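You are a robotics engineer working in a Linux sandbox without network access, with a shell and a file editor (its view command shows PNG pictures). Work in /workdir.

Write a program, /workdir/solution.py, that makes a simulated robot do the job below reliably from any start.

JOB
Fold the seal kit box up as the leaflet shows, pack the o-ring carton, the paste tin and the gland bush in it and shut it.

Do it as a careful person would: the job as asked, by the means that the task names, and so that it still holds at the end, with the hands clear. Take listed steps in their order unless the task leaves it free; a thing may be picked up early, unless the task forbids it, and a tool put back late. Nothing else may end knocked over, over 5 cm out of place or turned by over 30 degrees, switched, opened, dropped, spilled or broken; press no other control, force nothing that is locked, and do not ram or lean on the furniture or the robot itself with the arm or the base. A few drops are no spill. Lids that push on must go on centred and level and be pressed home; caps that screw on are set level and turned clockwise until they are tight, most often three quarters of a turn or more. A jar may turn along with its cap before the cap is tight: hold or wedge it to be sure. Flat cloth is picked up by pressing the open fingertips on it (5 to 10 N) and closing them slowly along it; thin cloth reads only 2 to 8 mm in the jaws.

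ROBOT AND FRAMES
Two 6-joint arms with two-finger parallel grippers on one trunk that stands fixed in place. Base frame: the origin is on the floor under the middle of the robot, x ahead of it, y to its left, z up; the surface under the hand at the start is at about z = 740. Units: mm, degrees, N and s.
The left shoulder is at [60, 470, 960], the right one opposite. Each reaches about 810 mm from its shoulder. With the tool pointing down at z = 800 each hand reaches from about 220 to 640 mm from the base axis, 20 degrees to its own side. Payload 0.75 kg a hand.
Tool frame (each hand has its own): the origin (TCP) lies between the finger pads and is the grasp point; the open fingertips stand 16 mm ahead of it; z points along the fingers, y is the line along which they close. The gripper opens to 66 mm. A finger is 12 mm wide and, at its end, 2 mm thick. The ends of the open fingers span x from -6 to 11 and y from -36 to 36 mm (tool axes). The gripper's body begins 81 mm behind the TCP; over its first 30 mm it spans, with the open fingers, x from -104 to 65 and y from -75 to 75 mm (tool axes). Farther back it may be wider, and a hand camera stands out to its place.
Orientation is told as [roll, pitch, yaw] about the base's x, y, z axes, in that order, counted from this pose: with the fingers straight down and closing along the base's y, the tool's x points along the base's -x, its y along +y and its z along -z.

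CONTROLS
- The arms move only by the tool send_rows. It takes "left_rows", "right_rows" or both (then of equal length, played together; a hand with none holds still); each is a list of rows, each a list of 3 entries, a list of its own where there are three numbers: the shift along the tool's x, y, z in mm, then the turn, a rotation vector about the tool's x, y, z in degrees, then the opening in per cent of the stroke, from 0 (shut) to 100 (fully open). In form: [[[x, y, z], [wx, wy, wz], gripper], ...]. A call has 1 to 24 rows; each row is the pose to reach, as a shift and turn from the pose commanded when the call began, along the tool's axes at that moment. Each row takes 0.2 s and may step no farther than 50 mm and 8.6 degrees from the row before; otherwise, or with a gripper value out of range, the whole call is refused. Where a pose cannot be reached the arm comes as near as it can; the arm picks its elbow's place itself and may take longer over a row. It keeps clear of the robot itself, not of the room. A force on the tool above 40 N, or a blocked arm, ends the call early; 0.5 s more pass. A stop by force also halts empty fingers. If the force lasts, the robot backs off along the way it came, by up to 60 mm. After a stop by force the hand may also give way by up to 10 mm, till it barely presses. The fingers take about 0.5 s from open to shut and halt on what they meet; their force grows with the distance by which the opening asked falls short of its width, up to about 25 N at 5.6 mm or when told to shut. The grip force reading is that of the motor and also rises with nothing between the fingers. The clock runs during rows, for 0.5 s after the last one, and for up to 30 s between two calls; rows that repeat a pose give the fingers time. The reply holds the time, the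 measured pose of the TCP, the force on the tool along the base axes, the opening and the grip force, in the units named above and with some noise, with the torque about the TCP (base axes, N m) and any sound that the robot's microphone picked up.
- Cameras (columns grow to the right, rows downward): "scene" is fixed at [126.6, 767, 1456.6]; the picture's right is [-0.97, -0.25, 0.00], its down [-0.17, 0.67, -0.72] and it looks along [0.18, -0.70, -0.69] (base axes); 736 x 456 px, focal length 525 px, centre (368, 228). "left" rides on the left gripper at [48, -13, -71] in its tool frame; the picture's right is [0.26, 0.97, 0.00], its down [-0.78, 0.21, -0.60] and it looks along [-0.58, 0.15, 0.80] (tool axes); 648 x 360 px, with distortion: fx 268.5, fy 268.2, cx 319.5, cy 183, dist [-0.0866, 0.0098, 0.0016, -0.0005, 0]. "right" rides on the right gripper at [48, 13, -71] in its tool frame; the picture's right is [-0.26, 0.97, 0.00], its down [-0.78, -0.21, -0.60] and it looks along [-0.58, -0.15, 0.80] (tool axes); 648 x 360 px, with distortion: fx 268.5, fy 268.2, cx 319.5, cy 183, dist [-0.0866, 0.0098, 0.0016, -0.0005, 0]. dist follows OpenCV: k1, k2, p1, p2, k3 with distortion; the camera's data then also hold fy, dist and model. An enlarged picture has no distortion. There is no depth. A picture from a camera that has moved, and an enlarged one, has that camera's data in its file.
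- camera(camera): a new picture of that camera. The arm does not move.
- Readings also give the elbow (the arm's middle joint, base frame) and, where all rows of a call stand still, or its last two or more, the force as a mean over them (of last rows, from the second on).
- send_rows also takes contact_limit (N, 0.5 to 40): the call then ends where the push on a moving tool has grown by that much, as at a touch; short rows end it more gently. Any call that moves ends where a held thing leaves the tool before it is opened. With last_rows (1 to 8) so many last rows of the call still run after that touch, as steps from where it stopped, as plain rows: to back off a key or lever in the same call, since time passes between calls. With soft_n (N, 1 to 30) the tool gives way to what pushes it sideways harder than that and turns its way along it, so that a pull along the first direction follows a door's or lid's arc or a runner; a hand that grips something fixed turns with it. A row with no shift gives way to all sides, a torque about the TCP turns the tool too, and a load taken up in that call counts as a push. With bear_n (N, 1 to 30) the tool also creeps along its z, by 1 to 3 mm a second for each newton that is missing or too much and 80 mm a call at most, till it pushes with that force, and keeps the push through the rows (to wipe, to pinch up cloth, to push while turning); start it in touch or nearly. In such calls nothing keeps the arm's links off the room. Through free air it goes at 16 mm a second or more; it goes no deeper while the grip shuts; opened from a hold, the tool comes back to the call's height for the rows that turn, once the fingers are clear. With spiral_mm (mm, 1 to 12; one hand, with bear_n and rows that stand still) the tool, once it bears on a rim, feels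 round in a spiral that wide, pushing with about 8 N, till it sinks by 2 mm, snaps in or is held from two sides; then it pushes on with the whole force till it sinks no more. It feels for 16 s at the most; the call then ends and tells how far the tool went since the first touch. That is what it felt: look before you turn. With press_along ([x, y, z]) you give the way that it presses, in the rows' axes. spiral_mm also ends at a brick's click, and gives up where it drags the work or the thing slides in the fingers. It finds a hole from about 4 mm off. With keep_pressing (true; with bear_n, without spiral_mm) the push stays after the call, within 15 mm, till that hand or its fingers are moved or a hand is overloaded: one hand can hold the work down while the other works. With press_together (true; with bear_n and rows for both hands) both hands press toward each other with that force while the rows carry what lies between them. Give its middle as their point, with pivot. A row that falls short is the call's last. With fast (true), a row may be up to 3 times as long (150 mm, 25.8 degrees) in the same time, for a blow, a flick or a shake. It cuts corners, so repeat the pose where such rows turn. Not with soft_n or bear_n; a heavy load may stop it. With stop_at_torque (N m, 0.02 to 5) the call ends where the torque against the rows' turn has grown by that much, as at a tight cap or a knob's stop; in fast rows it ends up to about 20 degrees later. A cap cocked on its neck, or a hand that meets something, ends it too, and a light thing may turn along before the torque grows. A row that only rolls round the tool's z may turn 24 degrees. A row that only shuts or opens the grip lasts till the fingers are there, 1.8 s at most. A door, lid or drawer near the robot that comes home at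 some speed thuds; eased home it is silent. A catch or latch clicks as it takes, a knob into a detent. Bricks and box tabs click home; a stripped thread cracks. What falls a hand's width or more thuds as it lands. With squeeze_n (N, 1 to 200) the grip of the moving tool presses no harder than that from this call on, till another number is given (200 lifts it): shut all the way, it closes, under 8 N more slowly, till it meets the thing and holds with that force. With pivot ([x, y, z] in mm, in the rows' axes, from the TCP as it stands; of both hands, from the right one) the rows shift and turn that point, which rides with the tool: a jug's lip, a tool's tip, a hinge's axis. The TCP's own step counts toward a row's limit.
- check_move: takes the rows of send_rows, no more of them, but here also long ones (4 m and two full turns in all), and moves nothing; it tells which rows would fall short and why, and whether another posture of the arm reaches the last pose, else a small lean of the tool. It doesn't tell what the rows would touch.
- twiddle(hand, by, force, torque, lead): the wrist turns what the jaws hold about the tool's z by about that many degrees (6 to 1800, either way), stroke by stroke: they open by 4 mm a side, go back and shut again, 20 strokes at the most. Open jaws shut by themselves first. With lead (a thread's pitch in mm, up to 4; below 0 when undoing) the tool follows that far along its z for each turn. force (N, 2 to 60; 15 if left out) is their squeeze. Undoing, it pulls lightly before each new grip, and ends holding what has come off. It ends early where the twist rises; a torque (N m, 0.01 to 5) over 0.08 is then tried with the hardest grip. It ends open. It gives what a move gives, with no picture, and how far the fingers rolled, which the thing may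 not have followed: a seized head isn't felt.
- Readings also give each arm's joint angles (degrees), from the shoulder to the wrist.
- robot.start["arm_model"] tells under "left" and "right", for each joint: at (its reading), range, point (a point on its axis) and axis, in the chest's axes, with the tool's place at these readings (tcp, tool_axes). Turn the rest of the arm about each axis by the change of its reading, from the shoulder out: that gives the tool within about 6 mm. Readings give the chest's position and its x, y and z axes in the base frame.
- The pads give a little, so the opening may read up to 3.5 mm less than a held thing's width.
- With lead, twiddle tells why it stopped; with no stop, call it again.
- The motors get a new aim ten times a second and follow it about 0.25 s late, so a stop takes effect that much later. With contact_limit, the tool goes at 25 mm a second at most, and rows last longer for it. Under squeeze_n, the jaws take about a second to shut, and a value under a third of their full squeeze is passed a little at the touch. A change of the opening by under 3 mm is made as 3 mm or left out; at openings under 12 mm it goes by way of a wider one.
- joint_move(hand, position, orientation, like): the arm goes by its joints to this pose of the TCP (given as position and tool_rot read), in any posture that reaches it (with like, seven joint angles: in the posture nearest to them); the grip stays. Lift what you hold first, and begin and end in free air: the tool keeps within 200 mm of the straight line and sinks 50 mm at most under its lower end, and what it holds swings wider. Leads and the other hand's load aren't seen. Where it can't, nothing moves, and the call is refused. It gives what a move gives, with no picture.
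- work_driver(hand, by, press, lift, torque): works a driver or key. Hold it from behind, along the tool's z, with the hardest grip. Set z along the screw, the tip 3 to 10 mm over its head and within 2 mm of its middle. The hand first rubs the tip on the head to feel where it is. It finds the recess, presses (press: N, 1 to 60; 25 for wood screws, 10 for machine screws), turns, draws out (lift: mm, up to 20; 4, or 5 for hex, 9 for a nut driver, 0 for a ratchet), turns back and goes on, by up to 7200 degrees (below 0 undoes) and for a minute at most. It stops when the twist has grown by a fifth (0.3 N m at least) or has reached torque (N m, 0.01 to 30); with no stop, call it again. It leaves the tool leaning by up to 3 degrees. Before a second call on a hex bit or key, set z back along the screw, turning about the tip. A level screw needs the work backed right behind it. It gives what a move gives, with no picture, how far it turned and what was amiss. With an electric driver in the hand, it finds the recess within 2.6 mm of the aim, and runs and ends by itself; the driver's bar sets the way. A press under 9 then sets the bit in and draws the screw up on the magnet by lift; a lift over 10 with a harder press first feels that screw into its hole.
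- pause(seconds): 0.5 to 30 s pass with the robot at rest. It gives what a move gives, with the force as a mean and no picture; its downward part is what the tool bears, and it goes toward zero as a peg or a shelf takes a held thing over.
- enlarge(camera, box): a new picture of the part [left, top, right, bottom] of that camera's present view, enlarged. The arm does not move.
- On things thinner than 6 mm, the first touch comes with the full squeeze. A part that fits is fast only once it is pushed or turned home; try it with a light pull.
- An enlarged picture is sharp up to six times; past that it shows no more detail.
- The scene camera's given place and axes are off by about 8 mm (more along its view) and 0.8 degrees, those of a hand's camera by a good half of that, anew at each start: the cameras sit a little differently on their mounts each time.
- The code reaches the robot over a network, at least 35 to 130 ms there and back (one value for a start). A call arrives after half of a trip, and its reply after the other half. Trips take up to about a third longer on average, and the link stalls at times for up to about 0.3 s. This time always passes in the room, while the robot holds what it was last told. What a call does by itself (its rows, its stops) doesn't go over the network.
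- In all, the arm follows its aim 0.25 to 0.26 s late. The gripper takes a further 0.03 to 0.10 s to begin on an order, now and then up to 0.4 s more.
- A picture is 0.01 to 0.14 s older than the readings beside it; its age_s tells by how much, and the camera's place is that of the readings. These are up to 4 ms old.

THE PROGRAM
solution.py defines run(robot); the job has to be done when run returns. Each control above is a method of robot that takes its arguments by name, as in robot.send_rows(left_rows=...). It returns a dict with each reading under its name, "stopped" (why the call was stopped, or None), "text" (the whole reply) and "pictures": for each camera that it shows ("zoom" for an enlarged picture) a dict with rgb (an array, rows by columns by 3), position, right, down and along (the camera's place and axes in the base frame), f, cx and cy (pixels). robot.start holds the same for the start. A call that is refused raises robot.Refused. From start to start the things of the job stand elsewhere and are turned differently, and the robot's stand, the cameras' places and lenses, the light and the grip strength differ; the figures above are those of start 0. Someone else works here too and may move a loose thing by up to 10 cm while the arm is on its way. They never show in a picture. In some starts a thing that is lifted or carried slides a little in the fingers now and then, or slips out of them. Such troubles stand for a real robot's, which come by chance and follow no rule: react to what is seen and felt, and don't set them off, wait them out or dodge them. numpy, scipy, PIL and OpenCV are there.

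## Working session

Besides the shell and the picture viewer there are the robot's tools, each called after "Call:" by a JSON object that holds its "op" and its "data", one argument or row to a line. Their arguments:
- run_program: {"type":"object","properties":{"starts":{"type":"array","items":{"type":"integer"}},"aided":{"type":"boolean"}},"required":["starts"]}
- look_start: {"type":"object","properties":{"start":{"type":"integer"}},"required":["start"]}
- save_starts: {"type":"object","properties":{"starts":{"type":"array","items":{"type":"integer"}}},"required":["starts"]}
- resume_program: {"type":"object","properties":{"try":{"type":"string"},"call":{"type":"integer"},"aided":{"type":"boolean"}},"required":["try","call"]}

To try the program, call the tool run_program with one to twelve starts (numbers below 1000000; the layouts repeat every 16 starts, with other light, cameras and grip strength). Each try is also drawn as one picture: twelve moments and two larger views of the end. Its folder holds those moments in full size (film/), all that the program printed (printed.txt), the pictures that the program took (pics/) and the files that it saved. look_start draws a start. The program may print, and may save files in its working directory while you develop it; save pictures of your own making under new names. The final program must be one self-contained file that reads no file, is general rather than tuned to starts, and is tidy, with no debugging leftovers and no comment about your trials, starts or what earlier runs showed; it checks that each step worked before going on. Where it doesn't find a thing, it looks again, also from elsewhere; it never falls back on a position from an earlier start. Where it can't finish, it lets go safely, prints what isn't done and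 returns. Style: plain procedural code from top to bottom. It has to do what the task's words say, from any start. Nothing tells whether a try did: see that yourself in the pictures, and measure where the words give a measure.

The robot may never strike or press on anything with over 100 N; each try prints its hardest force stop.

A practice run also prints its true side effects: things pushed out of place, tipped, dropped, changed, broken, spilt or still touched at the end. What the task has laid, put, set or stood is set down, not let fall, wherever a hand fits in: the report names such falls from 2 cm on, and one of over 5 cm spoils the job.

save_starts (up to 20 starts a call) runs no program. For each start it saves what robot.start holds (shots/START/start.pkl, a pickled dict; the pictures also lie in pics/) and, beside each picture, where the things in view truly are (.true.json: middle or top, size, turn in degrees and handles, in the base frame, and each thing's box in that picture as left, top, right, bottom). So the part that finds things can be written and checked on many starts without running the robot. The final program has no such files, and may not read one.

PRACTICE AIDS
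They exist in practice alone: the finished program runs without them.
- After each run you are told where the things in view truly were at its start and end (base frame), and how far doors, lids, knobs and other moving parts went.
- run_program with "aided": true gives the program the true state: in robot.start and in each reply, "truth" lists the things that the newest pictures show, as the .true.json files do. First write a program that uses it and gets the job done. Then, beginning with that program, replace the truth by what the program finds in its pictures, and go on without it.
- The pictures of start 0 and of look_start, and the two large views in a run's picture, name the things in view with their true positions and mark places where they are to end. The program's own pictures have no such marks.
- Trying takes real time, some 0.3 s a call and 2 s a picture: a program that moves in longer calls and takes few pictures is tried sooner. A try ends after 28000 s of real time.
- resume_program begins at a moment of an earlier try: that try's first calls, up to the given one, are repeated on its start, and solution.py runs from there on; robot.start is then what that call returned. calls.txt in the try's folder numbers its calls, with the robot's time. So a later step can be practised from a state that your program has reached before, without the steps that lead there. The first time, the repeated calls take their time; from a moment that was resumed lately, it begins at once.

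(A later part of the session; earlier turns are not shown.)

```bash
cd /workdir; cat dev/c_box.py dev/d_see.py
```

```text
# ---------------------------------------------------------------- the box
# Its frame: the middle of the floor's under side; x (u) away from the robot, y (v) toward the lid.

def both_halves(half):
    return half + [(-u, v) for u, v in half[::-1]]


def make_panels():
    """For each panel: the panel that it hangs on, a point and the axis of its crease, and its outline."""
    panels = {"floor": (None, (0, 0), (1, 0), both_halves([(86.5, -81.5), (86.5, 81.6)])),
              "front": ("floor", (0, -81.5), (-1, 0), both_halves([(88.4, -132.5), (88.4, -85), (86.5, -81.5)])),
              "top": ("front", (0, -132.5), (-1, 0), both_halves([(83.8, -139.4), (84, -132.5)])),
              "inner": ("top", (0, -139.4), (-1, 0), both_halves([(29.5, -190.6), (33, -193.7), (63, -193.7), (66, -190.6), (80.2, -190.6), (83.8, -139.4)])),
              "back": ("floor", (0, 81.6), (1, 0), both_halves([(86.3, 81.6), (86.3, 132.4)])),
              "lid": ("back", (0, 132.4), (1, 0), both_halves([(82.3, 132.4), (82.3, 286)])),
              "flap": ("lid", (0, 286), (1, 0), both_halves([(76.9, 286), (65.4, 328.8)]))}
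    for name, s in (("far", 1), ("near", -1)):
        for key, parent, point, axis, outline in (
                (name, "floor", (86.5 * s, 0), (0, -s), [(86.5, -79.5), (137.5, -79.5), (137.5, 79.5), (86.5, 79.5)]),
                (name + " front ear", name, (0, -78.3), (-1, 0), [(89.7, -140), (125.2, -140), (135.6, -119.5), (135.6, -78.3), (89.7, -78.3)]),
                (name + " back ear", name, (0, 78.3), (1, 0), [(89.7, 78.3), (135.5, 78.3), (135.5, 116.5), (125.2, 136.6), (89.7, 136.6)]),
                (name + " wing", "lid", (81.6 * s, 0), (0, -s),
                 [(81.6, 139.4), (91, 141), (98.6, 146.2), (107, 155), (115, 168), (124.6, 186.4), (124.6, 262.2), (81.6, 280)])):
            panels[key] = (parent, point, axis, [(s * u, v) for u, v in outline[::s]])
    return panels


PANELS = make_panels()
CARD = 3.0
ITEMS = {"o-ring carton": (70, 50, 20), "paste tin": (47, 47, 19), "gland bush": (42, 42, 20)}
SLABS = {k: block([*np.min(p[3], 0), 0], [*np.max(p[3], 0), CARD]) for k, p in PANELS.items()}


def panel_poses(box, angles):
    poses = {None: box}
    for key, (parent, point, axis, _) in PANELS.items():
        R, p = rv(np.r_[axis, 0] * angles.get(key, 0.0)), np.r_[point, CARD / 2]
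        poses[key] = poses[parent] @ pose(p - R @ p, R)
    return poses


def box_shape(without=(), standing=False):
    """The box as it stands now; with standing, only the panels that rise from the table."""
    poses = panel_poses(S["box"], S["angles"])
    slabs = [moved(poses[k], SLABS[k]) for k in PANELS if not k.startswith(tuple(without))]
    slabs = [s for s in slabs if not standing or s[2][:, 2].max() > TABLE + 12]
    return [join(*slabs)] if slabs else []


def rocked(box, angle):
    """Pose of the floor after it has been turned up about the back wall's crease."""
    return box @ inv(panel_poses(np.eye(4), {"back": angle})["back"])


def floor_tilt():
    return np.degrees(np.arctan2(-S["box"][2, 1], S["box"][2, 2]))


def in_tray(T):
    return (np.abs(tf(inv(S["box"]), T[:3, 3])[:2]) < 80).all() and S["angles"]["top"] > 80


def shift_box(box):
    """Take the box, with what lies in it, to be at another pose."""
    S["items"] = {name: box @ inv(S["box"]) @ T if in_tray(T) else T for name, T in S["items"].items()}
    S["box"] = box


def item_shape(name):
    x, y, z = np.array(ITEMS[name]) / [2, 2, 1]
    if x != y:
        return block([-x, -y, 0], [x, y, z], spacing=12)
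    return join(*(block([-0.93 * x, -0.39 * y, 0], [0.93 * x, 0.39 * y, z], pose(NONE, rz(a))) for a in (0, 45, 90, 135)))


ITEM_SHAPES = {name: item_shape(name) for name in ITEMS}


def item_shapes(without=None, loose=False):
    """The things to pack; with loose, only those outside the tray."""
    shapes = [moved(T, ITEM_SHAPES[name]) for name, T in S["items"].items() if name != without and not (loose and in_tray(T))]
    return [join(*shapes)] if shapes else []


def surroundings(h):
    """All that a hand has to keep clear of on its way, with a margin for each."""
    return [(other_arm(h), 20)] + [(s, 10) for s in box_shape() + item_shapes()]


def neighbours(without=()):
    """All that a hand has to keep clear of while it works on some panels."""
    return [(s, 2) for s in box_shape(without, True)] + [(s, 4) for s in item_shapes()]


# ---------------------------------------------------------------- pictures

def take_picture(h, points=None):
    """A picture from a hand's camera; with points, the part of it that shows them, enlarged."""
    if points is None:
        return as_view(h, S["robot"].camera(camera=h)["pictures"][h])
    lens = S[h]["lens"]
    pixels = project(lens, camera_pose({"hand": h, "q": S[h]["q"]}), points)
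    size = np.array(lens["size"])
    half = size * np.clip(((np.ptp(pixels, axis=0) + 16) / size).max(), 0.3, 0.7) / 2
    middle = np.clip((pixels.min(0) + pixels.max(0)) / 2, half, size - half)
    return as_view(h, S["robot"].enlarge(camera=h, box=[int(v) for v in (*(middle - half), *(middle + half))])["pictures"]["zoom"])


def given_pose(picture):
    U, _, Vt = np.linalg.svd(np.column_stack([picture["right"], picture["down"], picture["along"]]))
    return pose(picture["position"], U @ Vt)


def as_view(h, picture):
    """A picture with the posture in which it was taken, and with the part of it that the fingers leave free."""
    view = dict(picture, hand=h, q=ik(h, S[h]["base"] @ given_pose(picture) @ inv(S[h]["seat"])))
    hidden = np.zeros(view["rgb"].shape[:2], np.uint8)
    for finger in fingers(S[h]["width"]):
        outline = project(view, delta(S[h]["mount"]) @ S[h]["seat"], finger[2]).clip(-9999, 9999)
        cv2.fillConvexPoly(hidden, cv2.convexHull(outline.astype(np.int32)), 1)
    view["free"] = hidden == 0
    return view


def camera_pose(view):
    arm = S[view["hand"]]
    return fk(view["hand"], view["q"] + arm["offset"]) @ delta(arm["mount"]) @ arm["seat"]


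def project(view, camera, points):
    """Pixels at which a camera with the view's lens sees points."""
    P = tf(inv(camera), points)
    x, y = (P[..., i] / np.maximum(P[..., 2], 1.0) for i in (0, 1))
    k1, k2, p1, p2 = view.get("dist", np.zeros(4))[:4]
    r2 = np.minimum(x * x + y * y, 4)
    g = 1 + k1 * r2 + k2 * r2 * r2
    return np.stack([view["f"] * (x * g + 2 * p1 * x * y + p2 * (r2 + 2 * x * x)) + view["cx"] - 0.5,
                     view.get("fy", view["f"]) * (y * g + 2 * p2 * x * y + p1 * (r2 + 2 * y * y)) + view["cy"] - 0.5], -1)


def sample(image, pixels):
    """An image's values at pixels; zero outside it."""
    flat = pixels.reshape(-1, pixels.shape[-2], 2).astype(np.float32)
    return cv2.remap(image.astype(np.float32), flat, None, cv2.INTER_LINEAR).reshape(pixels.shape[:-1] + image.shape[2:])


def balanced(view):
    """The picture's colours with the bench made a neutral grey of 1."""
    rgb = cv2.GaussianBlur(view["rgb"].astype(np.float32), (0, 0), 0.7) + 4
    pixels = rgb[view["free"]][::7]
    grey = pixels[pixels[:, 2] > 0.72 * pixels[:, 0]]
    return rgb / np.median(grey if len(grey) > 200 else pixels, 0)


def brownness(view):
    """Near 1 on card, near 0 on the bench."""
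    rgb = balanced(view)
    warm = (rgb[..., 0] - rgb[..., 2]) / (rgb[..., 0] + 0.1)
    return np.clip(warm / 0.35, 0, 1)


def viewing_pose(h, point, distance, R):
    """Tool pose at which the free part of the hand's picture shows a point."""
    seat = S[h]["seat"]
    return pose(point - R @ tf(seat, distance * unit([0, -0.28, 1])), R)


def view_from(h, point, distance, ways):
    """Take a hand to the first free one of some poses from which its camera sees a point."""
    for swing, tilt, roll in ways:
        qs = postures(h, [viewing_pose(h, point, distance, lean(homeward(h, point) + swing, tilt, roll))], 66, surroundings(h))
        if qs:
            go(h, qs[0], 100)
            return True
    return False


# ---------------------------------------------------------------- the flat blank, and the arms' errors

def rim_points(step):
    """Points along the panels' outlines: the panel, the point, the outward normal, and how far off the next panel lies."""
    found = []
    outlines = {k: np.array(p[3], np.float32) for k, p in PANELS.items()}
    slots = [("floor", np.array([(u, -78.5), (u, -74), (u + 36.8, -74), (u + 36.8, -78.5)])) for u in (-66, 29.2)]
    for i, (key, outline) in enumerate([*outlines.items(), *slots]):
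        for a, b in zip(outline, np.roll(outline, -1, 0)):
            n = int(np.linalg.norm(b - a) / step)
            out = unit([b[1] - a[1], a[0] - b[0]])
            for p in a + (b - a) * (np.arange(n)[:, None] + 0.5) / max(n, 1):
                off = [d for d in (0.6, 2, 4, 6) if any(cv2.pointPolygonTest(o, (p + d * out).tolist(), False) > 0 for o in outlines.values())]
                found.append((key, [*p, CARD], [*out, 0], min(off, default=99) if i < len(PANELS) else 99))
    return [np.array(column) for column in zip(*found)]


RIM = rim_points(4.0)
AHEAD = pose([0, 0, 200])
REACHES = (30, 20, 12, 8, 5, 3, 3)      # pixels within which an edge is sought, round by round


def match_blank(view, within, turn):
    """The blank's rough pose near the last one: where its outline best covers the brown in a picture laid flat on the bench."""
    cell, half = 6.0, 62 + within // 6
    ticks = cell * np.arange(-half, half + 1)
    ground = tf(S["box"], np.dstack([*np.meshgrid(ticks, ticks), np.zeros((len(ticks),) * 2)]))
    brown = sample((brownness(view) - 0.45) * view["free"], project(view, camera_pose(view), ground))
    best = []
    for yaw in range(-turn, turn + 1, 3):
        shape = np.zeros((125, 125), np.float32)
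        for panel in PANELS.values():
            cv2.fillPoly(shape, [np.round((np.array(panel[3]) @ rz(yaw)[:2, :2].T / cell + 62) * 8).astype(np.int32)], 1, shift=3)
        _, score, _, at = cv2.minMaxLoc(cv2.matchTemplate(brown, 2 * shape - cv2.dilate(shape, np.ones((9, 9))), cv2.TM_CCORR))
        best.append((score, S["box"] @ pose([*ticks[np.array(at) + 62], 0], rz(yaw))))
    return max(best, key=lambda b: b[0])[1]


def past_platform(view, points):
    """Which points the camera sees clear of the robot's platform."""
    eye = camera_pose(view)[:3, 3]
    share = np.clip((840 - points[:, 2]) / (eye[2] - points[:, 2]), 0, 1)
    return points[:, 0] + share * (eye[0] - points[:, 0]) > 185


def fit_blank(view, blank, reaches=REACHES):
    """From the flat blank's outline: the share of it that fits, the pose of a point ahead of the camera, and that pose's weight."""
    start, x = inv(blank) @ camera_pose(view) @ AHEAD, np.zeros(6)
    usable = (RIM[3] > 6) & past_platform(view, tf(blank, RIM[1])) & (tf(blank, RIM[1])[:, 0] > (240 if reaches[0] > 10 else 200))
    points, normals = RIM[1][usable], RIM[2][usable]
    points = points - np.outer(((tf(start, -AHEAD[:3, 3]) - points) * normals).sum(1) > 0, UP) * CARD / 2
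    warm = np.maximum(balanced(view) @ [1, 0, -1], 0)

    def pixels(x, points):
        return project(view, start @ delta(x) @ inv(AHEAD), points)

    for reach in reaches:
        p = pixels(x, points)
        n = (pixels(x, points + np.cross(UP, normals)) - p) @ [[0, 1], [-1, 0]]
        n /= np.linalg.norm(n, axis=1)[:, None] + 1e-9
        shifts = np.arange(-reach - 1, reach + 1.1, 0.5)
        lines = p[:, None] + n[:, None] * shifts[:, None]
        profile, free = sample(warm, lines), sample(view["free"], lines) > 0.99
        drop = (profile[:, :-4] - profile[:, 4:]) * free[:, :-4] * free[:, 4:] / (profile.max(1)[:, None] + 0.12)
        shift, strength = best_shift(drop, shifts[2:-2] - 0.15, reach)
        seen = free[:, len(shifts) // 2]
        good = seen & (strength > 0.12)
        targets = (p + n * shift[:, None])[good]
        x, weight, miss = refine(lambda y: ((pixels(y, points[good]) - targets) * n[good]).sum(1) * 3 / reach, x, np.repeat([20.0, 6.0], 3), 0.6)
    return (np.abs(miss) < 1).sum() / max(seen.sum(), 60), start @ delta(x), weight


def best_shift(strengths, shifts, reach):
    """For each line across an edge: where it is strongest, near ones preferred, and how strong."""
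    j = (strengths * np.exp(-0.5 * (shifts / reach) ** 2)).argmax(1).clip(1, len(shifts) - 2)
    a, b, c = (strengths[np.arange(len(j)), j + k] for k in (-1, 0, 1))
    return shifts[j] + (shifts[1] - shifts[0]) * np.clip(0.5 * (a - c) / np.minimum(a - 2 * b + c, -1e-6), -1, 1), b


def refine(misses, x, spread, scatter, rounds=3):
    """Least squares that pays little heed to misses beyond the scatter; x is taken to lie within its spread of zero."""
    for _ in range(rounds):
        miss = misses(x)
        J = np.column_stack([(misses(x + e) - miss) / 0.01 for e in 0.01 * np.eye(len(x))])
        w = 1 / (1 + (miss / scatter) ** 2)
        weight = J.T @ (J * w[:, None]) + np.diag(spread ** -2.0)
        x = x - np.linalg.solve(weight, J.T @ (miss * w) + x / spread ** 2)
    return x, weight, misses(x)


def set_errors(h, errors):
    """Take an arm's joint readings, its camera's mount and its own mount to be off by so much."""
    arm, shoulder = S[h], pose([60, -470 * SIDE[h], 960])
    base = shoulder @ delta(np.r_[errors[12:], 0]) @ inv(shoulder)
    arm.update(aim=arm["aim"] + errors[:6] - arm["offset"], told=base @ inv(arm["base"]) @ arm["told"],
               offset=errors[:6], mount=errors[6:12], base=base)


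def solve_errors(fits):
    """Find the arms' errors and the blank's pose that explain the pictures best; tell how many pictures of each hand agree."""
    blank = S["box"]
    roots = [np.linalg.cholesky(np.linalg.inv(np.linalg.inv(w) + np.diag(np.repeat([0.3, 0.06], 3) ** 2))).T for _, _, w in fits]

    def misses(x):
        set_errors("left", x[:17])
        set_errors("right", x[17:34])
        S["box"] = blank @ pose([*x[34:36], 0], rz(x[36]))
        errors = [inv(S["box"] @ seen) @ camera_pose(view) @ AHEAD for view, seen, _ in fits]
        return np.concatenate([root @ np.r_[E[:3, 3], vr(E[:3, :3])] for root, E in zip(roots, errors)])

    x, spread = np.zeros(37), np.r_[np.tile(np.repeat([3.0, 6.0, 0.5, 2.0, 0.25], [6, 3, 3, 3, 2]), 2), 100, 100, 30]
    for scatter in (100, 10, 2):
        x, _, miss = refine(misses, x, spread, scatter, 2)
    worst = np.abs(miss).reshape(-1, 6).max(1)
    note("errors", x.round(2), worst.round(1))
    return min(sum(w < 6 and view["hand"] == h for (view, _, _), w in zip(fits, worst)) for h in HANDS)


def varied_postures(h, count):
    """Postures, as unlike each other as can be, from which a hand's camera sees the blank."""
    rng, things, found = np.random.default_rng(1), surroundings(h), []
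    for _ in range(900):
        point = tf(S["box"], rng.uniform([20, -120, 0], [100, 150 if h == "left" else -30, 0]))
        R = lean(homeward(h, point) + rng.uniform(-120, 120), rng.uniform(0, 45), rng.uniform(-150, 150))
        T = viewing_pose(h, point, rng.uniform(230, 320), R)
        if len(found) < 80 and unit(tf(T, S[h]["seat"][:3, 3]) - point)[2] > 0.68:
            found += [q for q in postures(h, [T], 66, things) or [] if joint_room(h, q) > 8 and abs(q[3]) < 100]
    chosen = found[:1]
    for _ in range(min(count, len(found)) - 1):
        chosen.append(max(found, key=lambda q: min(np.linalg.norm((q - c) * [2, 2, 2, 1, 1.5, 0.7]) for c in chosen)))
    return sorted(chosen, key=lambda q: q[5])


def calibrate(views):
    for first in (0, 2, 4):
        fits = []
        for view in [as_view(view["hand"], view) for view in views]:
            guesses = [S["box"], match_blank(view, 48, 9)] if first == 0 else [S["box"]]
            share, seen, weight = max((fit_blank(view, guess, REACHES[first:]) for guess in guesses), key=lambda fit: fit[0])
            fits += [(view, seen, weight)] if share > 0.6 else []
        agreed = solve_errors(fits) if fits else 0
    return agreed >= 6


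def find_blank():
    """Find the flat blank, and learn from many views of it where the hands and their cameras truly are."""
    for spot in ((380, 130), (330, 250), (420, 20), (300, 100)):
        park("right")
        view_from("left", np.r_[spot, TABLE], 380, [(0, -10, 0), (0, 0, 0), (0, 10, 0)])
        views = [take_picture("left")]
        share, seen, _ = fit_blank(views[0], match_blank(views[0], 210, 60))
        if share < 0.6:
            continue
        T = camera_pose(views[0]) @ AHEAD @ inv(seen)
        S["box"] = pose([*T[:2, 3], TABLE], rz(yaw_of(T)))
        for h in HANDS:
            park(OTHER[h])
            for q in varied_postures(h, 9):
                go(h, q, 100)
                views.append(take_picture(h))
        if calibrate(views):
            return
    raise Failed("the flat box was not found")


# ---------------------------------------------------------------- the things on the bench

def ramp(value, low, high):
    return np.clip((value - low) / (high - low), 0, 1)


def shade(name, view):
    """How much each pixel has the colour of a thing."""
    rgb = balanced(view)
    green, blue = rgb[..., 1] / rgb[..., 0], rgb[..., 2] / rgb[..., 0]
    if name == "o-ring carton":
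        return ramp(blue, 1.1, 1.45)
    if name == "paste tin":
        return ramp(green - blue, 0.22, 0.42) * ramp(green, 0.72, 0.82)
    if name == "gland bush":
        return ramp(green, 0.86, 0.74) * ramp(green - blue, 0.06, 0.16)
    if name == "oil tank":
        return np.maximum(ramp(green, 0.65, 0.5), shade("paste tin", view) / 2)
    return ramp(rgb[..., 2], 1.1, 1.55)


def upright_rim(size, wall, square=False):
    """Points round the top of a can or a carton, the outward normals there, and how far its wall goes down."""
    if square:
        normals = np.repeat([[1, 0, 0], [0, 1, 0], [-1, 0, 0], [0, -1, 0]], 6, 0)
        flat = normals + np.cross(UP, normals) * np.tile(np.linspace(-0.85, 0.85, 6), 4)[:, None]
    else:
        flat = normals = np.array([rz(a)[:, 0] for a in range(0, 360, 15)])
    return flat * size / 2 + UP * size[2], normals, wall


def leaflet_rim():
    foot = [([0, y, 0], -UP) for y in np.linspace(-200, 200, 14)]
    sides = [([0, s * 214, z], [0, s, 0]) for s in (1, -1) for z in np.linspace(15, 170, 6)]
    return *(np.array(column) @ ry(30).T for column in zip(*foot, *sides)), 0


# For each thing: its rim, the yaws to try, the first step of the search and the area in which it stands.
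LOOKS = {"o-ring carton": (upright_rim(ITEMS["o-ring carton"], 20, True), range(0, 180, 20), 6, (190, -380, 740, 120)),
         "paste tin": (upright_rim(ITEMS["paste tin"], 7), (0,), 5, (190, -380, 740, 120)),
         "gland bush": (upright_rim(ITEMS["gland bush"], 20), (0,), 4, (190, -380, 740, 120)),
         "oil tank": (upright_rim((56, 56, 89), 89), (0,), 6, (380, -480, 660, -130)),
         "leaflet": (leaflet_rim(), range(-30, 31, 4), 14, (440, -120, 760, 380))}


def seek(name, views, area=None, foot=TABLE, barred=()):
    """Where in an area a thing's outline best parts its colour from the rest, and how clearly, from 0 to 1."""
    (points, normals, wall), yaws, step, usual = LOOKS[name]
    area = usual if area is None else area
    images = [np.dstack([shade(name, view), view["free"]]) for view in views]
    xs, ys = np.arange(area[0], area[2], step), np.arange(area[1], area[3], step)
    turn = yaws[1] - yaws[0] if len(yaws) > 1 else 0
    for margin in (0.75 * step, 0.5 * step, 0.35 * step):
        places, best = np.stack(np.meshgrid(xs, ys, [foot]), -1).reshape(-1, 1, 3), []
        allowed = np.ones(len(places), bool)
        for frames, halves, _ in barred:
            local = places[:, 0] @ frames[:, :3, :3].transpose(0, 2, 1) + frames[:, None, :3, 3]
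            allowed &= ((np.abs(local) - halves[:, None])[..., :2].max(2) > 12).all(0)
        for yaw in yaws:
            P, N, total, weight = places + points @ rz(yaw).T, normals @ rz(yaw).T, 0, 0
            for view, image in zip(views, images):
                camera = camera_pose(view)
                rim = P - wall * UP * (((camera[:3, 3] - P) * N).sum(2, keepdims=True) > 0)
                inside, outside = (sample(image, project(view, camera, rim + s * margin * N)) for s in (-1, 1))
                seen = inside[..., 1] * outside[..., 1]
                total, weight = total + (seen * (inside - outside)[..., 0]).sum(1), weight + seen.sum(1)
            scores = allowed * total / (weight + 8)
            best.append((scores.max(), yaw, places[scores.argmax(), 0]))
        score, yaw, place = max(best, key=lambda b: b[0])
        step, turn = step / 2.5, turn / 2.5
        xs, ys = (place[i] + step * np.arange(-4, 5) for i in (0, 1))
        yaws = np.unique(yaw + turn * np.arange(-3, 4))
    return pose(place, rz(yaw)), score


def survey(h, spot, distance=360):
    park(OTHER[h])
    ways = [(swing, tilt, 0) for tilt in (0, 10, 20, 30, 40) for swing in (0, 30, -30)]
    return [take_picture(h)] if view_from(h, np.r_[spot, TABLE], distance, ways) else []


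def fixture_shapes(leaflet, tank):
    """The leaflet's stand, and the board with the jack's parts, each with a margin."""
    sheet = join(block([0, -214, 0], [10, 214, 307], leaflet @ pose(NONE, ry(30)), 45), block([0, -214, 0], [200, 214, 3], leaflet, 100))
    jack = join(block([-220, -350, -29], [44, 47, 8], tank, 60), block([-30, -118, 0], [30, 28, 89], tank), block([-92, -2, 0], [-68, 22, 126], tank))
    return [(sheet, 10), (jack, 8)]


def find_things():
    """Find the leaflet and the jack's parts, which are not to be touched, and the three things to pack."""
    views = []
    for more in ((("right", (590, -190)), ("right", (440, -180)), ("right", (290, -150)), ("left", (540, -40)), ("left", (600, 250))),
                 (("left", (330, -90)), ("left", (640, 60)), ("right", (480, -330)), ("right", (350, -40)))):
        views += [view for h, spot in more for view in survey(h, spot)]
        leaflet, a = seek("leaflet", views)
        tank, b = seek("oil tank", views, foot=TABLE + 29)
        shapes = fixture_shapes(leaflet, tank)
        found = {name: seek(name, views, barred=box_shape() + ([shapes[1][0]] if b > 0.3 else [])) for name in ITEMS}
        note("things", leaflet[:2, 3], yaw_of(leaflet), a, tank[:2, 3], b, [(T[:2, 3], round(yaw_of(T)), round(c, 2)) for T, c in found.values()])
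        if min(a, b, *(score for _, score in found.values())) > 0.3:
            break
    S["fixtures"] = [shape if score > 0.3 else unseen for shape, score, unseen in zip(shapes, (a, b), UNSEEN_FIXTURES)]
    S["left end"] = box_shape()[0][2][:, 1].max()
    S["items"] = {name: T for name, (T, score) in found.items() if score > 0.3}
```

```bash
cd /workdir; cat dev/d_track.py dev/e_hold.py dev/z_dev.py dev/fake.py
```

```text
# ---------------------------------------------------------------- following the box as it is folded

KEYS = list(PANELS)
RIMK = -1.2


def make_edges():
    """Points on the panels' outlines: the panel's number, the point, the outward normal, and the number of the crease or -1."""
    found = []
    for key, point, normal, off in zip(*rim_points(5.0)):
        on = [k for k in KEYS[1:] if off < 3 and key in (k, PANELS[k][0]) and abs(np.cross(np.r_[PANELS[k][2], 0], point - np.r_[PANELS[k][1], 0])[2]) < 1.5]
        found.append((KEYS.index(key), point * [1, 1, 0.5], normal, KEYS.index(on[0]) if on else -1))
    return [np.array(column) for column in zip(*found)]


def make_faces():
    """For each panel, a map in steps of 1 mm of where it is."""
    faces = np.zeros((len(KEYS), 540, 290), np.uint8)
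    for face, key in zip(faces, KEYS):
        cv2.fillPoly(face, [np.round(np.array(PANELS[key][3]) + [145, 200]).astype(np.int32)], 1)
    return np.array([cv2.erode(face, np.ones((3, 3))) for face in faces])


EDGES, FACES = make_edges(), make_faces()


def family(key):
    """A panel with all that hang on it."""
    return [key] + [k for child in KEYS if PANELS[child][0] == key for k in family(child)]


def stacked(box, angles):
    poses = panel_poses(box, angles)
    return np.array([poses[k] for k in KEYS])


def placed(poses, panels, points):
    return np.einsum("nij,nj->ni", poses[panels, :3, :3], points) + poses[panels, :3, 3]


def edges_in_sight(view, box, angles, keys=KEYS):
    """The edge points of some panels that a camera sees: their panels' numbers, and their places and outward normals on them."""
    poses, folds = stacked(box, angles), np.array([angles[k] for k in KEYS] + [0.0])
    use = np.isin(EDGES[0], [KEYS.index(k) for k in keys if k not in S["locked"] or "ear" not in k]) & ((EDGES[3] < 0) | (folds[EDGES[3]] > 30))
    panels, points, normals, creases = (column[use] for column in EDGES)
    frames = np.linalg.inv(poses)
    eyes = frames[:, :3, :3] @ view["pose"][:3, 3] + frames[:, :3, 3]
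    sight = eyes[panels] - points
    face = np.sign(sight[:, 2:])
    points = points + face * UP * np.where((creases >= 0) | ((sight * normals).sum(1) < 0), 1.5, RIMK)[:, None]
    points = points + normals * np.where(face > 0, -1.5, 1.0) * np.tan(np.radians(folds[creases].clip(0, 100) / 2))[:, None]
    world = placed(poses, panels, points)
    local = world @ frames[:, :3, :3].transpose(0, 2, 1) + frames[:, None, :3, 3]
    rays = eyes[:, None] - local
    share = (CARD / 2 - local[..., 2]) / (rays[..., 2] + 1e-6)
    x, y = ((local[..., i] + share * rays[..., i] + shift).clip(0, size).round().astype(int) for i, shift, size in ((0, 145, 289), (1, 200, 539)))
    hidden = (FACES[np.arange(len(KEYS))[:, None], y, x] > 0) & (share > 0.002) & (share < 1)
    seen = ~hidden.any(0) & past_platform(view, world)
    return panels[seen], points[seen], normals[seen]


def with_slopes(view):
    """The view with its camera's pose, and with how fast brightness and brownness change across its picture."""
    rgb, brown = balanced(view), brownness(view)
    slopes = [cv2.Sobel(image, cv2.CV_32F, *way) / 8 for image in (np.log(rgb[..., 0] + 0.05), brown) for way in ((1, 0), (0, 1))]
    free = cv2.erode(view["free"].astype(np.float32), np.ones((7, 7)))
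    return dict(view, pose=camera_pose(view), slopes=np.dstack(slopes), where=np.dstack([free, cv2.dilate(brown, np.ones((7, 7)))]))


def edge_lines(view, poses, edges):
    """Where edge points lie in a picture, and the directions across their edges."""
    panels, points, normals = edges
    p, ahead = (project(view, view["pose"], placed(poses, panels, P)) for P in (points, points + np.cross(UP, normals)))
    n = (ahead - p) @ [[0, 1], [-1, 0]]
    return p, n / (np.linalg.norm(n, axis=1)[:, None] + 1e-9)


def edge_strength(view, p, n, shifts):
    """How much the picture has of an edge of card at each shift along each line, from 0 to 1, and whether it shows the place."""
    pixels = p[:, None] + n[:, None] * shifts[:, None]
    slopes, where = sample(view["slopes"], pixels), sample(view["where"], pixels)
    across = np.abs((slopes.reshape(*pixels.shape[:2], 2, 2) * n[:, None, None]).sum(3)).sum(2)
    strength = cv2.GaussianBlur(across, (9, 1), 2.0, borderType=cv2.BORDER_REPLICATE) * where[..., 0] * where[..., 1]
    return strength / (strength + 0.04), where[..., 0] > 0.99


def support(views, box, angles, keys=KEYS, slack=2.0):
    """How many edge points of some panels the pictures bear out, and how many they show."""
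    borne = shown = 0
    for view in views:
        edges = edges_in_sight(view, box, angles, keys)
        if len(edges[0]):
            strength, free = edge_strength(view, *edge_lines(view, stacked(box, angles), edges), np.arange(-slack, slack + 0.1, 0.5))
            free = free.all(1)
            borne, shown = borne + strength[free].max(1).sum(), shown + free.sum()
    return borne, shown


def seek_angle(views, key, low, high, doubt):
    """Set a panel to the angle that the pictures bear out best; each degree of change has to be worth the doubt."""
    def merit(angle):
        borne, shown = support(views, S["box"], {**S["angles"], key: angle}, family(key))
        return borne - 0.42 * shown - doubt * min(abs(angle - S["angles"][key]), 30)
    S["angles"][key] = max([S["angles"][key], *np.arange(low, high, 2.5)], key=merit)


def seek_place(views, reach, turn):
    """Shift the box to where the pictures bear its edges out best."""
    ticks, best = np.arange(-reach, reach + 1, 2.0), []
    shifts = np.stack(np.meshgrid(ticks, ticks, [0]), -1).reshape(-1, 3)
    for yaw in np.arange(-turn, turn + 0.1, 1.0):
        box, total = pose(S["box"][:3, 3], rz(yaw) @ S["box"][:3, :3]), 0
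        for view in views:
            edges, poses = edges_in_sight(view, box, S["angles"]), stacked(box, S["angles"])
            p, n = edge_lines(view, poses, edges)
            rates = np.stack([((edge_lines(view, pose(e) @ poses, edges)[0] - p) * n).sum(1) for e in np.eye(3)[:2]], 1)
            steps = np.arange(-3 * reach, 3 * reach + 0.1, 0.5)
            strength, free = edge_strength(view, p, n, steps)
            index = (2 * (rates @ shifts[:, :2].T + 3 * reach)).round().astype(int).clip(0, len(steps) - 1)
            total = total + np.take_along_axis((cv2.dilate(strength, np.ones((1, 5))) - 0.42) * free, index, 1).sum(0)
        best.append((total.max(), pose(shifts[total.argmax()]) @ box))
    S["box"] = max(best, key=lambda b: b[0])[1]


def fit_box(views, reaches, loose=()):
    """Refine the box's pose and angles, and the cameras' poses with them, on the edges found near where they should be."""
    start, tilt, before = footing(), floor_tilt(), dict(S["angles"])
    spread = np.r_[10, 10, 4, [0.1 if k in S["locked"] else 15 if k in loose else 3 for k in KEYS[1:]], np.tile(np.repeat([0.6, 0.15], 3), len(views))]
    x = np.zeros(len(spread))

    def state(x):
        angles = {"floor": 0.0, **{k: before[k] + d for k, d in zip(KEYS[1:], x[3:])}}
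        box = rocked(start @ pose([*x[:2], 0], rz(x[2])), (tilt > 5) * (tilt + angles["back"] - before["back"]))
        return box, angles, [dict(view, pose=view["pose"] @ delta(y)) for view, y in zip(views, x[len(KEYS) + 2:].reshape(-1, 6))]

    for reach in reaches:
        box, angles, posed = state(x)
        found = []
        for view in posed:
            edges = edges_in_sight(view, box, angles)
            p, n = edge_lines(view, stacked(box, angles), edges)
            shifts = np.arange(-reach - 1, reach + 1.1, 0.5)
            strength, free = edge_strength(view, p, n, shifts)
            shift, best = best_shift(strength, shifts, 1.5 * reach)
            good = free.all(1) & (best > 0.35)
            found.append((edges[0][good], edges[1][good], (p + n * shift[:, None])[good], n[good]))

        def misses(x):
            box, angles, posed = state(x)
            poses = stacked(box, angles)
            return np.concatenate([((project(view, view["pose"], placed(poses, panels, points)) - targets) * n).sum(1) * 1.5 / reach
                                   for view, (panels, points, targets, n) in zip(posed, found)])
        x, weight, _ = refine(misses, x, spread, 0.6, 1)
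    S["box"], S["angles"], views[:] = state(x)
    return dict(zip(KEYS, np.sqrt(np.diag(np.linalg.inv(weight)))[2:]))


def share(views, keys=KEYS):
    borne, shown = support(views, S["box"], S["angles"], keys)
    return borne / shown if shown > 8 else 1.0


def track(views, key):
    views = [with_slopes(view) for view in views]
    seek_place(views, 12, 4)
    for k in KEYS[1:]:
        if k not in S["locked"] + ("top",) and (k == key or share(views, [k]) < 0.55):
            seek_angle(views, k, -35 if "ear" in k else -5, 125, 0.15 * (k != key))
    doubt = fit_box(views, (6, 5, 4, 3), (key,))
    return share(views), views, doubt


# ---------------------------------------------------------------- fingertips

TIP = np.array([4.5, 0, 17.0])
PARKED = {"left": np.array([20, -12, 100, 0, 92, 20.0]), "right": np.array([20, -12, 100, 0, 92, 20.0])}


def tip_at(point, R):
    return pose(point - R @ TIP, R)


def raised(T, by):
    return pose(UP * by) @ T


def homeward(h, point):
    """Bearing from a point to a hand's shoulder."""
    return np.degrees(np.arctan2(-470 * SIDE[h] - point[1], 60 - point[0]))


def swept(h, qs, width):
    hand = hand_shape(width)
    return [(arm_shape(h, q, hand), 12) for q in qs]


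def plan_holder(h, spots, things):
    """Postures above and on the card, for holding it down on the table with both fingertips."""
    things = [(s, 3) for s in box_shape(standing=True) + item_shapes()] + things
    for tilt in (20, 30, 38):
        for spot in spots:
            point = tf(S["box"], [*spot, CARD + 1.3 + 5 * sin(tilt)])
            for swing in (0, 25, -25, 50, -50):
                for roll in (0, 180):
                    T = tip_at(point, lean(homeward(h, point) + swing, tilt, roll))
                    qs = postures(h, [T, T @ pose([0, 0, -35])], 40, things)
                    if qs:
                        return qs[::-1]
    return None


def hold_down(h, qs, force=22.0):
    go(h, qs[0], 40 / 0.66)
    settle(h)
    rows = through(h, [fk(h, qs[1])], step=8)
    play({h: rows + [(qs[1], S[h]["grip"], -UP * f) for f in np.linspace(3, force, 4)]})


def lift_off(h):
    T = aimed(h)
    play({h: [(S[h]["aim"], S[h]["grip"], S[h]["push"] * k) for k in (0.6, 0.2)] + through(h, [T @ pose([0, 0, -35])])})


def park(h):
    """Take a hand out of the other one's way."""
    if np.abs(S[h]["aim"] - PARKED[h]).max() > 1:
        go(h, PARKED[h])
import pickle, copy, base64, faulthandler, sys, os
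np.set_printoptions(precision=1, suppress=True, linewidth=170)
_print = print
def note(*a):
    with open("notes.txt", "a") as f: _print(*a, file=f)
print = note
class Dev:
    """Wraps the robot: numbers the calls, keeps the replies, and saves checkpoints."""
    def __init__(s, robot, n0=0, limit=900):
        faulthandler.dump_traceback_later(limit, exit=True, file=sys.__stderr__)
        s.r, s.n, s.start, s.Refused, s.last, s.marks, s.truth = robot, n0, robot.start, robot.Refused, robot.start, {}, {}
        s.note(robot.start); s.log = []
    def note(s, r):
        s.fresh = {t["name"].replace("seal kit box ", ""): t for t in r.get("truth", [])}; s.truth.update(s.fresh)
    def __getattr__(s, k):
        f = getattr(s.r, k)
        def g(**kw):
            r = f(**kw); s.n += 1; s.last = r; s.note(r)
            if k == "send_rows":
                for h in HANDS:
                    if h + "_rows" in kw: s.log.append(dict(n=s.n, h=h, told=S[h]["told"].copy(), rows=kw[h + "_rows"], T=read_pose(h, r), j=r[h + "_joint angles"], F=r[h + "_contact_force"], M=r[h + "_torque"], stopped=r["stopped"], aim=S[h]["aim"], drag=S[h]["drag"]))
            for line in r["text"].split("\n"):
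                if any(w in line for w in ("sound", "click", "thud", "hear")): print("  SOUND", s.n, line)
            return r
        return g
def mark(name):
    d = S["robot"]; d.marks[name] = (d.n, copy.deepcopy({k: v for k, v in S.items() if k != "robot"}))
    pickle.dump(d.marks, open("marks.pkl", "wb")); pickle.dump(d.log, open("log.pkl", "wb")); print("MARK", name, "call", d.n, "t", d.last.get("t"))
def restore(robot, limit=900):
    n, st = pickle.loads(base64.b64decode(STATE)); S.update(st); S["robot"] = Dev(robot, n, limit)
    for h in HANDS: S[h].setdefault("trim", NONE); S[h].setdefault("unsure", False)
SHORT = {"left side": "near", "right side": "far", "left front ear": "nearF", "right front ear": "farF", "left back ear": "nearB", "right back ear": "farB", "front wall": "front", "wall top": "top", "inner wall": "inner", "back wall": "back", "lid": "lid", "lid flap": "flap", "left lid wing": "nearW", "right lid wing": "farW"}
def tr():
    f = S["robot"].fresh; b = f.get("seal kit box")
    return " ".join(f"{SHORT[k]}={t['now']:.1f}" for k, t in sorted(f.items()) if k in SHORT and abs(t["now"]) > 0.5) + (f" box {b['centre']} {b['yaw']} t{b['tilt']}" if b else "")
def true_box():
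    b = S["robot"].truth["seal kit box"]; return pose([b["centre"][0], b["centre"][1], TABLE], rz(b["yaw"]))
def show(h, tag="", tip=(4.5, 0, 16)):
    B = inv(S["box"]); a, m = tf(B @ aimed(h), tip), tf(B @ here(h), tip)
    print(f"#{S['robot'].n}", tag, h[0], "at", m, "err", m - a, "F", B[:3, :3] @ S[h]["force"], "w", S[h]["width"], "|", tr())
def snap(size=300): pass
def snap2(size=300):
    sc = S["robot"].start["pictures"].get("scene") or S["scene"]
    d = tf(S["box"], [0, 30, 40]) - sc["position"]; z = d @ sc["along"]
    x, y = sc["f"] * (d @ sc["right"]) / z + sc["cx"], sc["f"] * (d @ sc["down"]) / z + sc["cy"]
    w = size * sc["f"] / z; hh = w * 0.62
    x, y = np.clip(x, w, 736 - w), np.clip(y, hh, 456 - hh)
    S["robot"].enlarge(camera="scene", box=[int(x - w), int(y - hh), int(x + w), int(y + hh)]); print("  snap", S["robot"].n, tr())
LONG = {"left side": "near", "right side": "far", "left front ear": "near front ear", "right front ear": "far front ear", "left back ear": "near back ear", "right back ear": "far back ear", "front wall": "front", "wall top": "top", "inner wall": "inner", "back wall": "back", "lid": "lid", "lid flap": "flap", "left lid wing": "near wing", "right lid wing": "far wing"}
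def true_state(t, angles):
    """Box pose and angles from a truth dict, in the calibrated frame."""
    angles = dict(angles, **{n: t[k]["now"] for k, n in LONG.items() if k in t})
    P = panel_poses(np.eye(4), angles); a, b = [], []
    for k, n in LONG.items():
        if k in t and "ear" not in n and "wing" not in n: a.append(tf(P[n], [*PANELS[n][1], 1.5])); b.append(t[k]["pivot"])
    if "seal kit box" in t: a.append([0, 0, 1.5]); b.append(t["seal kit box"]["centre"])
    if len(a) < 2: return None, angles
    a, b = np.array(a), np.array(b)
    tilt = t["seal kit box"]["tilt"] if "seal kit box" in t else floor_tilt()
    R = np.eye(4) if tilt < 4 else rocked(np.eye(4), tilt)
    a = tf(R, a)[:, :2]; b = b[:, :2]; A, B = a - a.mean(0), b - b.mean(0)
    yaw = np.degrees(np.arctan2((A[:, 0] * B[:, 1] - A[:, 1] * B[:, 0]).sum(), (A * B).sum()))
    return S.get("M", np.eye(4)) @ pose([*(b.mean(0) - rz(yaw)[:2, :2] @ a.mean(0)), 740], rz(yaw)) @ R, angles
def tie():
    b = S["robot"].truth["seal kit box"]; S["M"] = S["box"] @ inv(pose([*b["centre"][:2], 740], rz(b["yaw"])))
def where(): return f"box {S['box'][:3, 3]} {yaw_of(S['box']):.1f} tilt {floor_tilt():.1f}"
def look(h, key=None):
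    P = panel_poses(S["box"], S["angles"]); t = {}
    keys = {"floor", key} | ({"front", "top", "inner"} if key in STRIP else {"lid", "flap"} if key in LID else set())
    pts = np.vstack([tf(P[k], SLABS[k][2]) for k in keys]); mid = np.r_[(pts.min(0) + pts.max(0))[:2] / 2, TABLE + 20]
    pts = np.vstack([pts + d for d in ([25, 25, 50], [-25, -25, 0], [25, -25, 0], [-25, 25, 50])])
    S["looks"] = S.get("looks", 0) + 1; S["tag"] = (S["looks"], key)
    for o in (h, OTHER[h]):
        park(OTHER[o])
        for ways in {"left": ([(0, -10, 0), (0, 21, 180), (0, 0, 0), (0, 10, 0)], [(s, t, 0) for t in (20, 12, 30) for s in (0, -20, 20)]),
                     "right": ([(0, 15, 0), (0, 25, 0), (20, 30, 0), (0, 40, 0), (-20, 40, 0)],)}[o]:
            if view_from(o, mid, 330, ways): take_picture(o, pts); t.update(S["robot"].fresh)
            else: print("NO VIEW", o)
    park(OTHER[h])
    if len(t) < 12: S["robot"].camera(camera="scene"); t.update(S["robot"].fresh)
    box, S["angles"] = true_state(t, S["angles"]); shift_box(box); S["tag"] = None
    pickle.dump(dict(box=box, angles=S["angles"], truth=t), open(f"look_{S['looks']:03d}.pkl", "wb"))
    print("look", S["looks"], key, "call", S["robot"].n, where(), " ".join(f"{SHORT[k]}={S['angles'][n]:.0f}" for k, n in LONG.items() if abs(S["angles"][n]) > 1.5))

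_take_picture = take_picture
def take_picture(h, *a):
    v = _take_picture(h, *a); d = S["robot"]
    rec = {k: x for k, x in v.items() if k not in ("rgb", "free")}
    rec.update(png=cv2.imencode(".png", v["rgb"])[1], width=S[h]["width"], n=d.n, truth=d.fresh, tag=S.get("tag"), state={k: copy.deepcopy(S[k]) for k in ("box", "angles", "items", "left", "right", "M") if k in S})
    pickle.dump(rec, open(f"view_{d.n:04d}.pkl", "wb"))
    return v
def steps(first, last=99):
    import traceback
    try:
        for step in STEPS[first:last]:
            step()
            if step is find_blank: tie()
            mark(step.__name__)
    except Exception: print("END", traceback.format_exc()[-900:]); mark("end")
"""Offline stand-in for the robot: ideal arms, no contact; catches hangs and bad rows."""
import sys, pickle, numpy as np, json, os
from scipy.spatial.transform import Rotation as Rot
os.makedirs("/workdir/tmp/fk", exist_ok=True); os.chdir("/workdir/tmp/fk"); os.system("rm -f *")
ns = {}; exec(compile(open("/workdir/solution.py").read(), "solution.py", "exec"), ns)
st = int(sys.argv[1]); S = ns["S"]; pose, rz = ns["pose"], ns["rz"]
LEAF = json.load(open("/workdir/tmp/leaf.json"))
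class Fake:
    class Refused(Exception): pass
    def __init__(s):
        s.start = pickle.load(open(f"/workdir/shots/{st}/start.pkl", "rb"))
        s.start["truth"] = [t for c in ("scene", "left", "right") for t in json.load(open(f"/workdir/shots/{st}/pics/000_{c}.true.json"))["things"]]
        s.r = dict(s.start); s.n = 0; s.T = None
    def send_rows(s, **kw):
        s.n += 1; r = dict(s.r)
        for h in ("left", "right"):
            rows = kw.get(h + "_rows"); P = np.eye(4)
            assert len(rows or []) <= 24
            for p, w, g in rows or []:
                T = ns["pose"](p, ns["rv"](w)); d, a = ns["apart"](T, P); P = T
                assert d <= 50 and a <= 8.6 and 0 <= g <= 100, (d, a, g)
            q = S[h]["aim"] - S[h]["offset"]; P = ns["fk"](h, q)
            if (q < ns["LIMITS"][:, 0]).any() or (q > ns["LIMITS"][:, 1]).any(): print("UNREACHABLE", h, P[:3, 3], q)
            r[h + "_position"] = P[:3, 3].tolist(); r[h + "_width"] = max(S.get("thick", 2.0), S[h]["grip"] * .66)
            r[h + "_tool_rot"] = Rot.from_matrix(P[:3, :3] @ ns["R0"]).as_euler("xyz", degrees=True).tolist()
            r[h + "_joint angles"] = np.insert(q, 2, 0).tolist()
        r['stopped'] = None; s.r = r; return r
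    def pic(s, h):
        T = ns["here"](h) @ S[h]["seat"]
        return dict(s.start["pictures"][h], position=T[:3, 3], right=T[:3, 0], down=T[:3, 1], along=T[:3, 2])
    def camera(s, camera): s.n += 1; return dict(s.r, pictures={camera: s.pic(camera)} if camera != "scene" else {})
    def pause(s, seconds): s.n += 1; return dict(s.r)
    def enlarge(s, camera, box):
        assert 0 <= box[0] < box[2] <= 648 and 0 <= box[1] < box[3] <= 360, box
        s.n += 1; return dict(s.r, pictures={"zoom": s.pic(camera)})
def fake_state(t, a):
    key = S["tag"][1]; a = dict(a); box = S["box"]
    if key == "inner" and a["front"] < 10: a.update(inner=19, top=1)
    elif key == "front": a.update(front=55, top=9, inner=22)
    elif key == "inner": a.update({"front": 90, "top": 90, "inner": 89, "far": 90, "near": 90, "far front ear": 90, "near front ear": 90})
    elif key in ns["FLAPS"]: a[key] = 22 if a[key] < 16 else max(a[key], 87)
    elif key == "back" and ns["floor_tilt"]() > 5: box = ns["rocked"](ns["footing"](), 37); a["back"] = 37
    elif key == "lid": a.update(back=89, lid=92)
    elif "ear" in key: a[key] = 87
    return box, a
ns["true_state"] = fake_state
f = Fake(); th = {t["name"]: t for t in f.start["truth"]}; P = lambda t: pose([*t["centre"][:2], 740], rz(t["yaw"]))
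def find_blank(): S["box"] = P(th["seal kit box"])
def find_things():
    S["items"] = {k: P(th[k]) for k in ns["ITEMS"]}; S["left end"] = ns["box_shape"]()[0][2][:, 1].max()
    S["fixtures"] = ns["fixture_shapes"](pose([*LEAF[str(st)][:2], 740], rz(LEAF[str(st)][2])), pose(np.array(th["jack ram"]["centre"]) * [1, 1, 0] + [80, -10, 769]))
ns["STEPS"] = (find_blank, find_things) + ns["STEPS"][2:]
_fi, _lg = ns["find_item"], ns["let_go"]
def find_item(name): S["last"] = S["items"][name]; return _fi(name)
def seek(name, *a, **k): S["thick"] = ns["ITEMS"][name][1]; return ns["raised"](S["last"], 740 - S["last"][2, 3]), 1
def let_go(*a): S["thick"] = 2; _lg(*a)
ns.update(find_item=find_item, seek=seek, let_go=let_go)
ns["run"](f); print("calls", f.n); os.system("grep -E 'MARK|NO VIEW' notes.txt | tail -4; grep -A20 END notes.txt")
```

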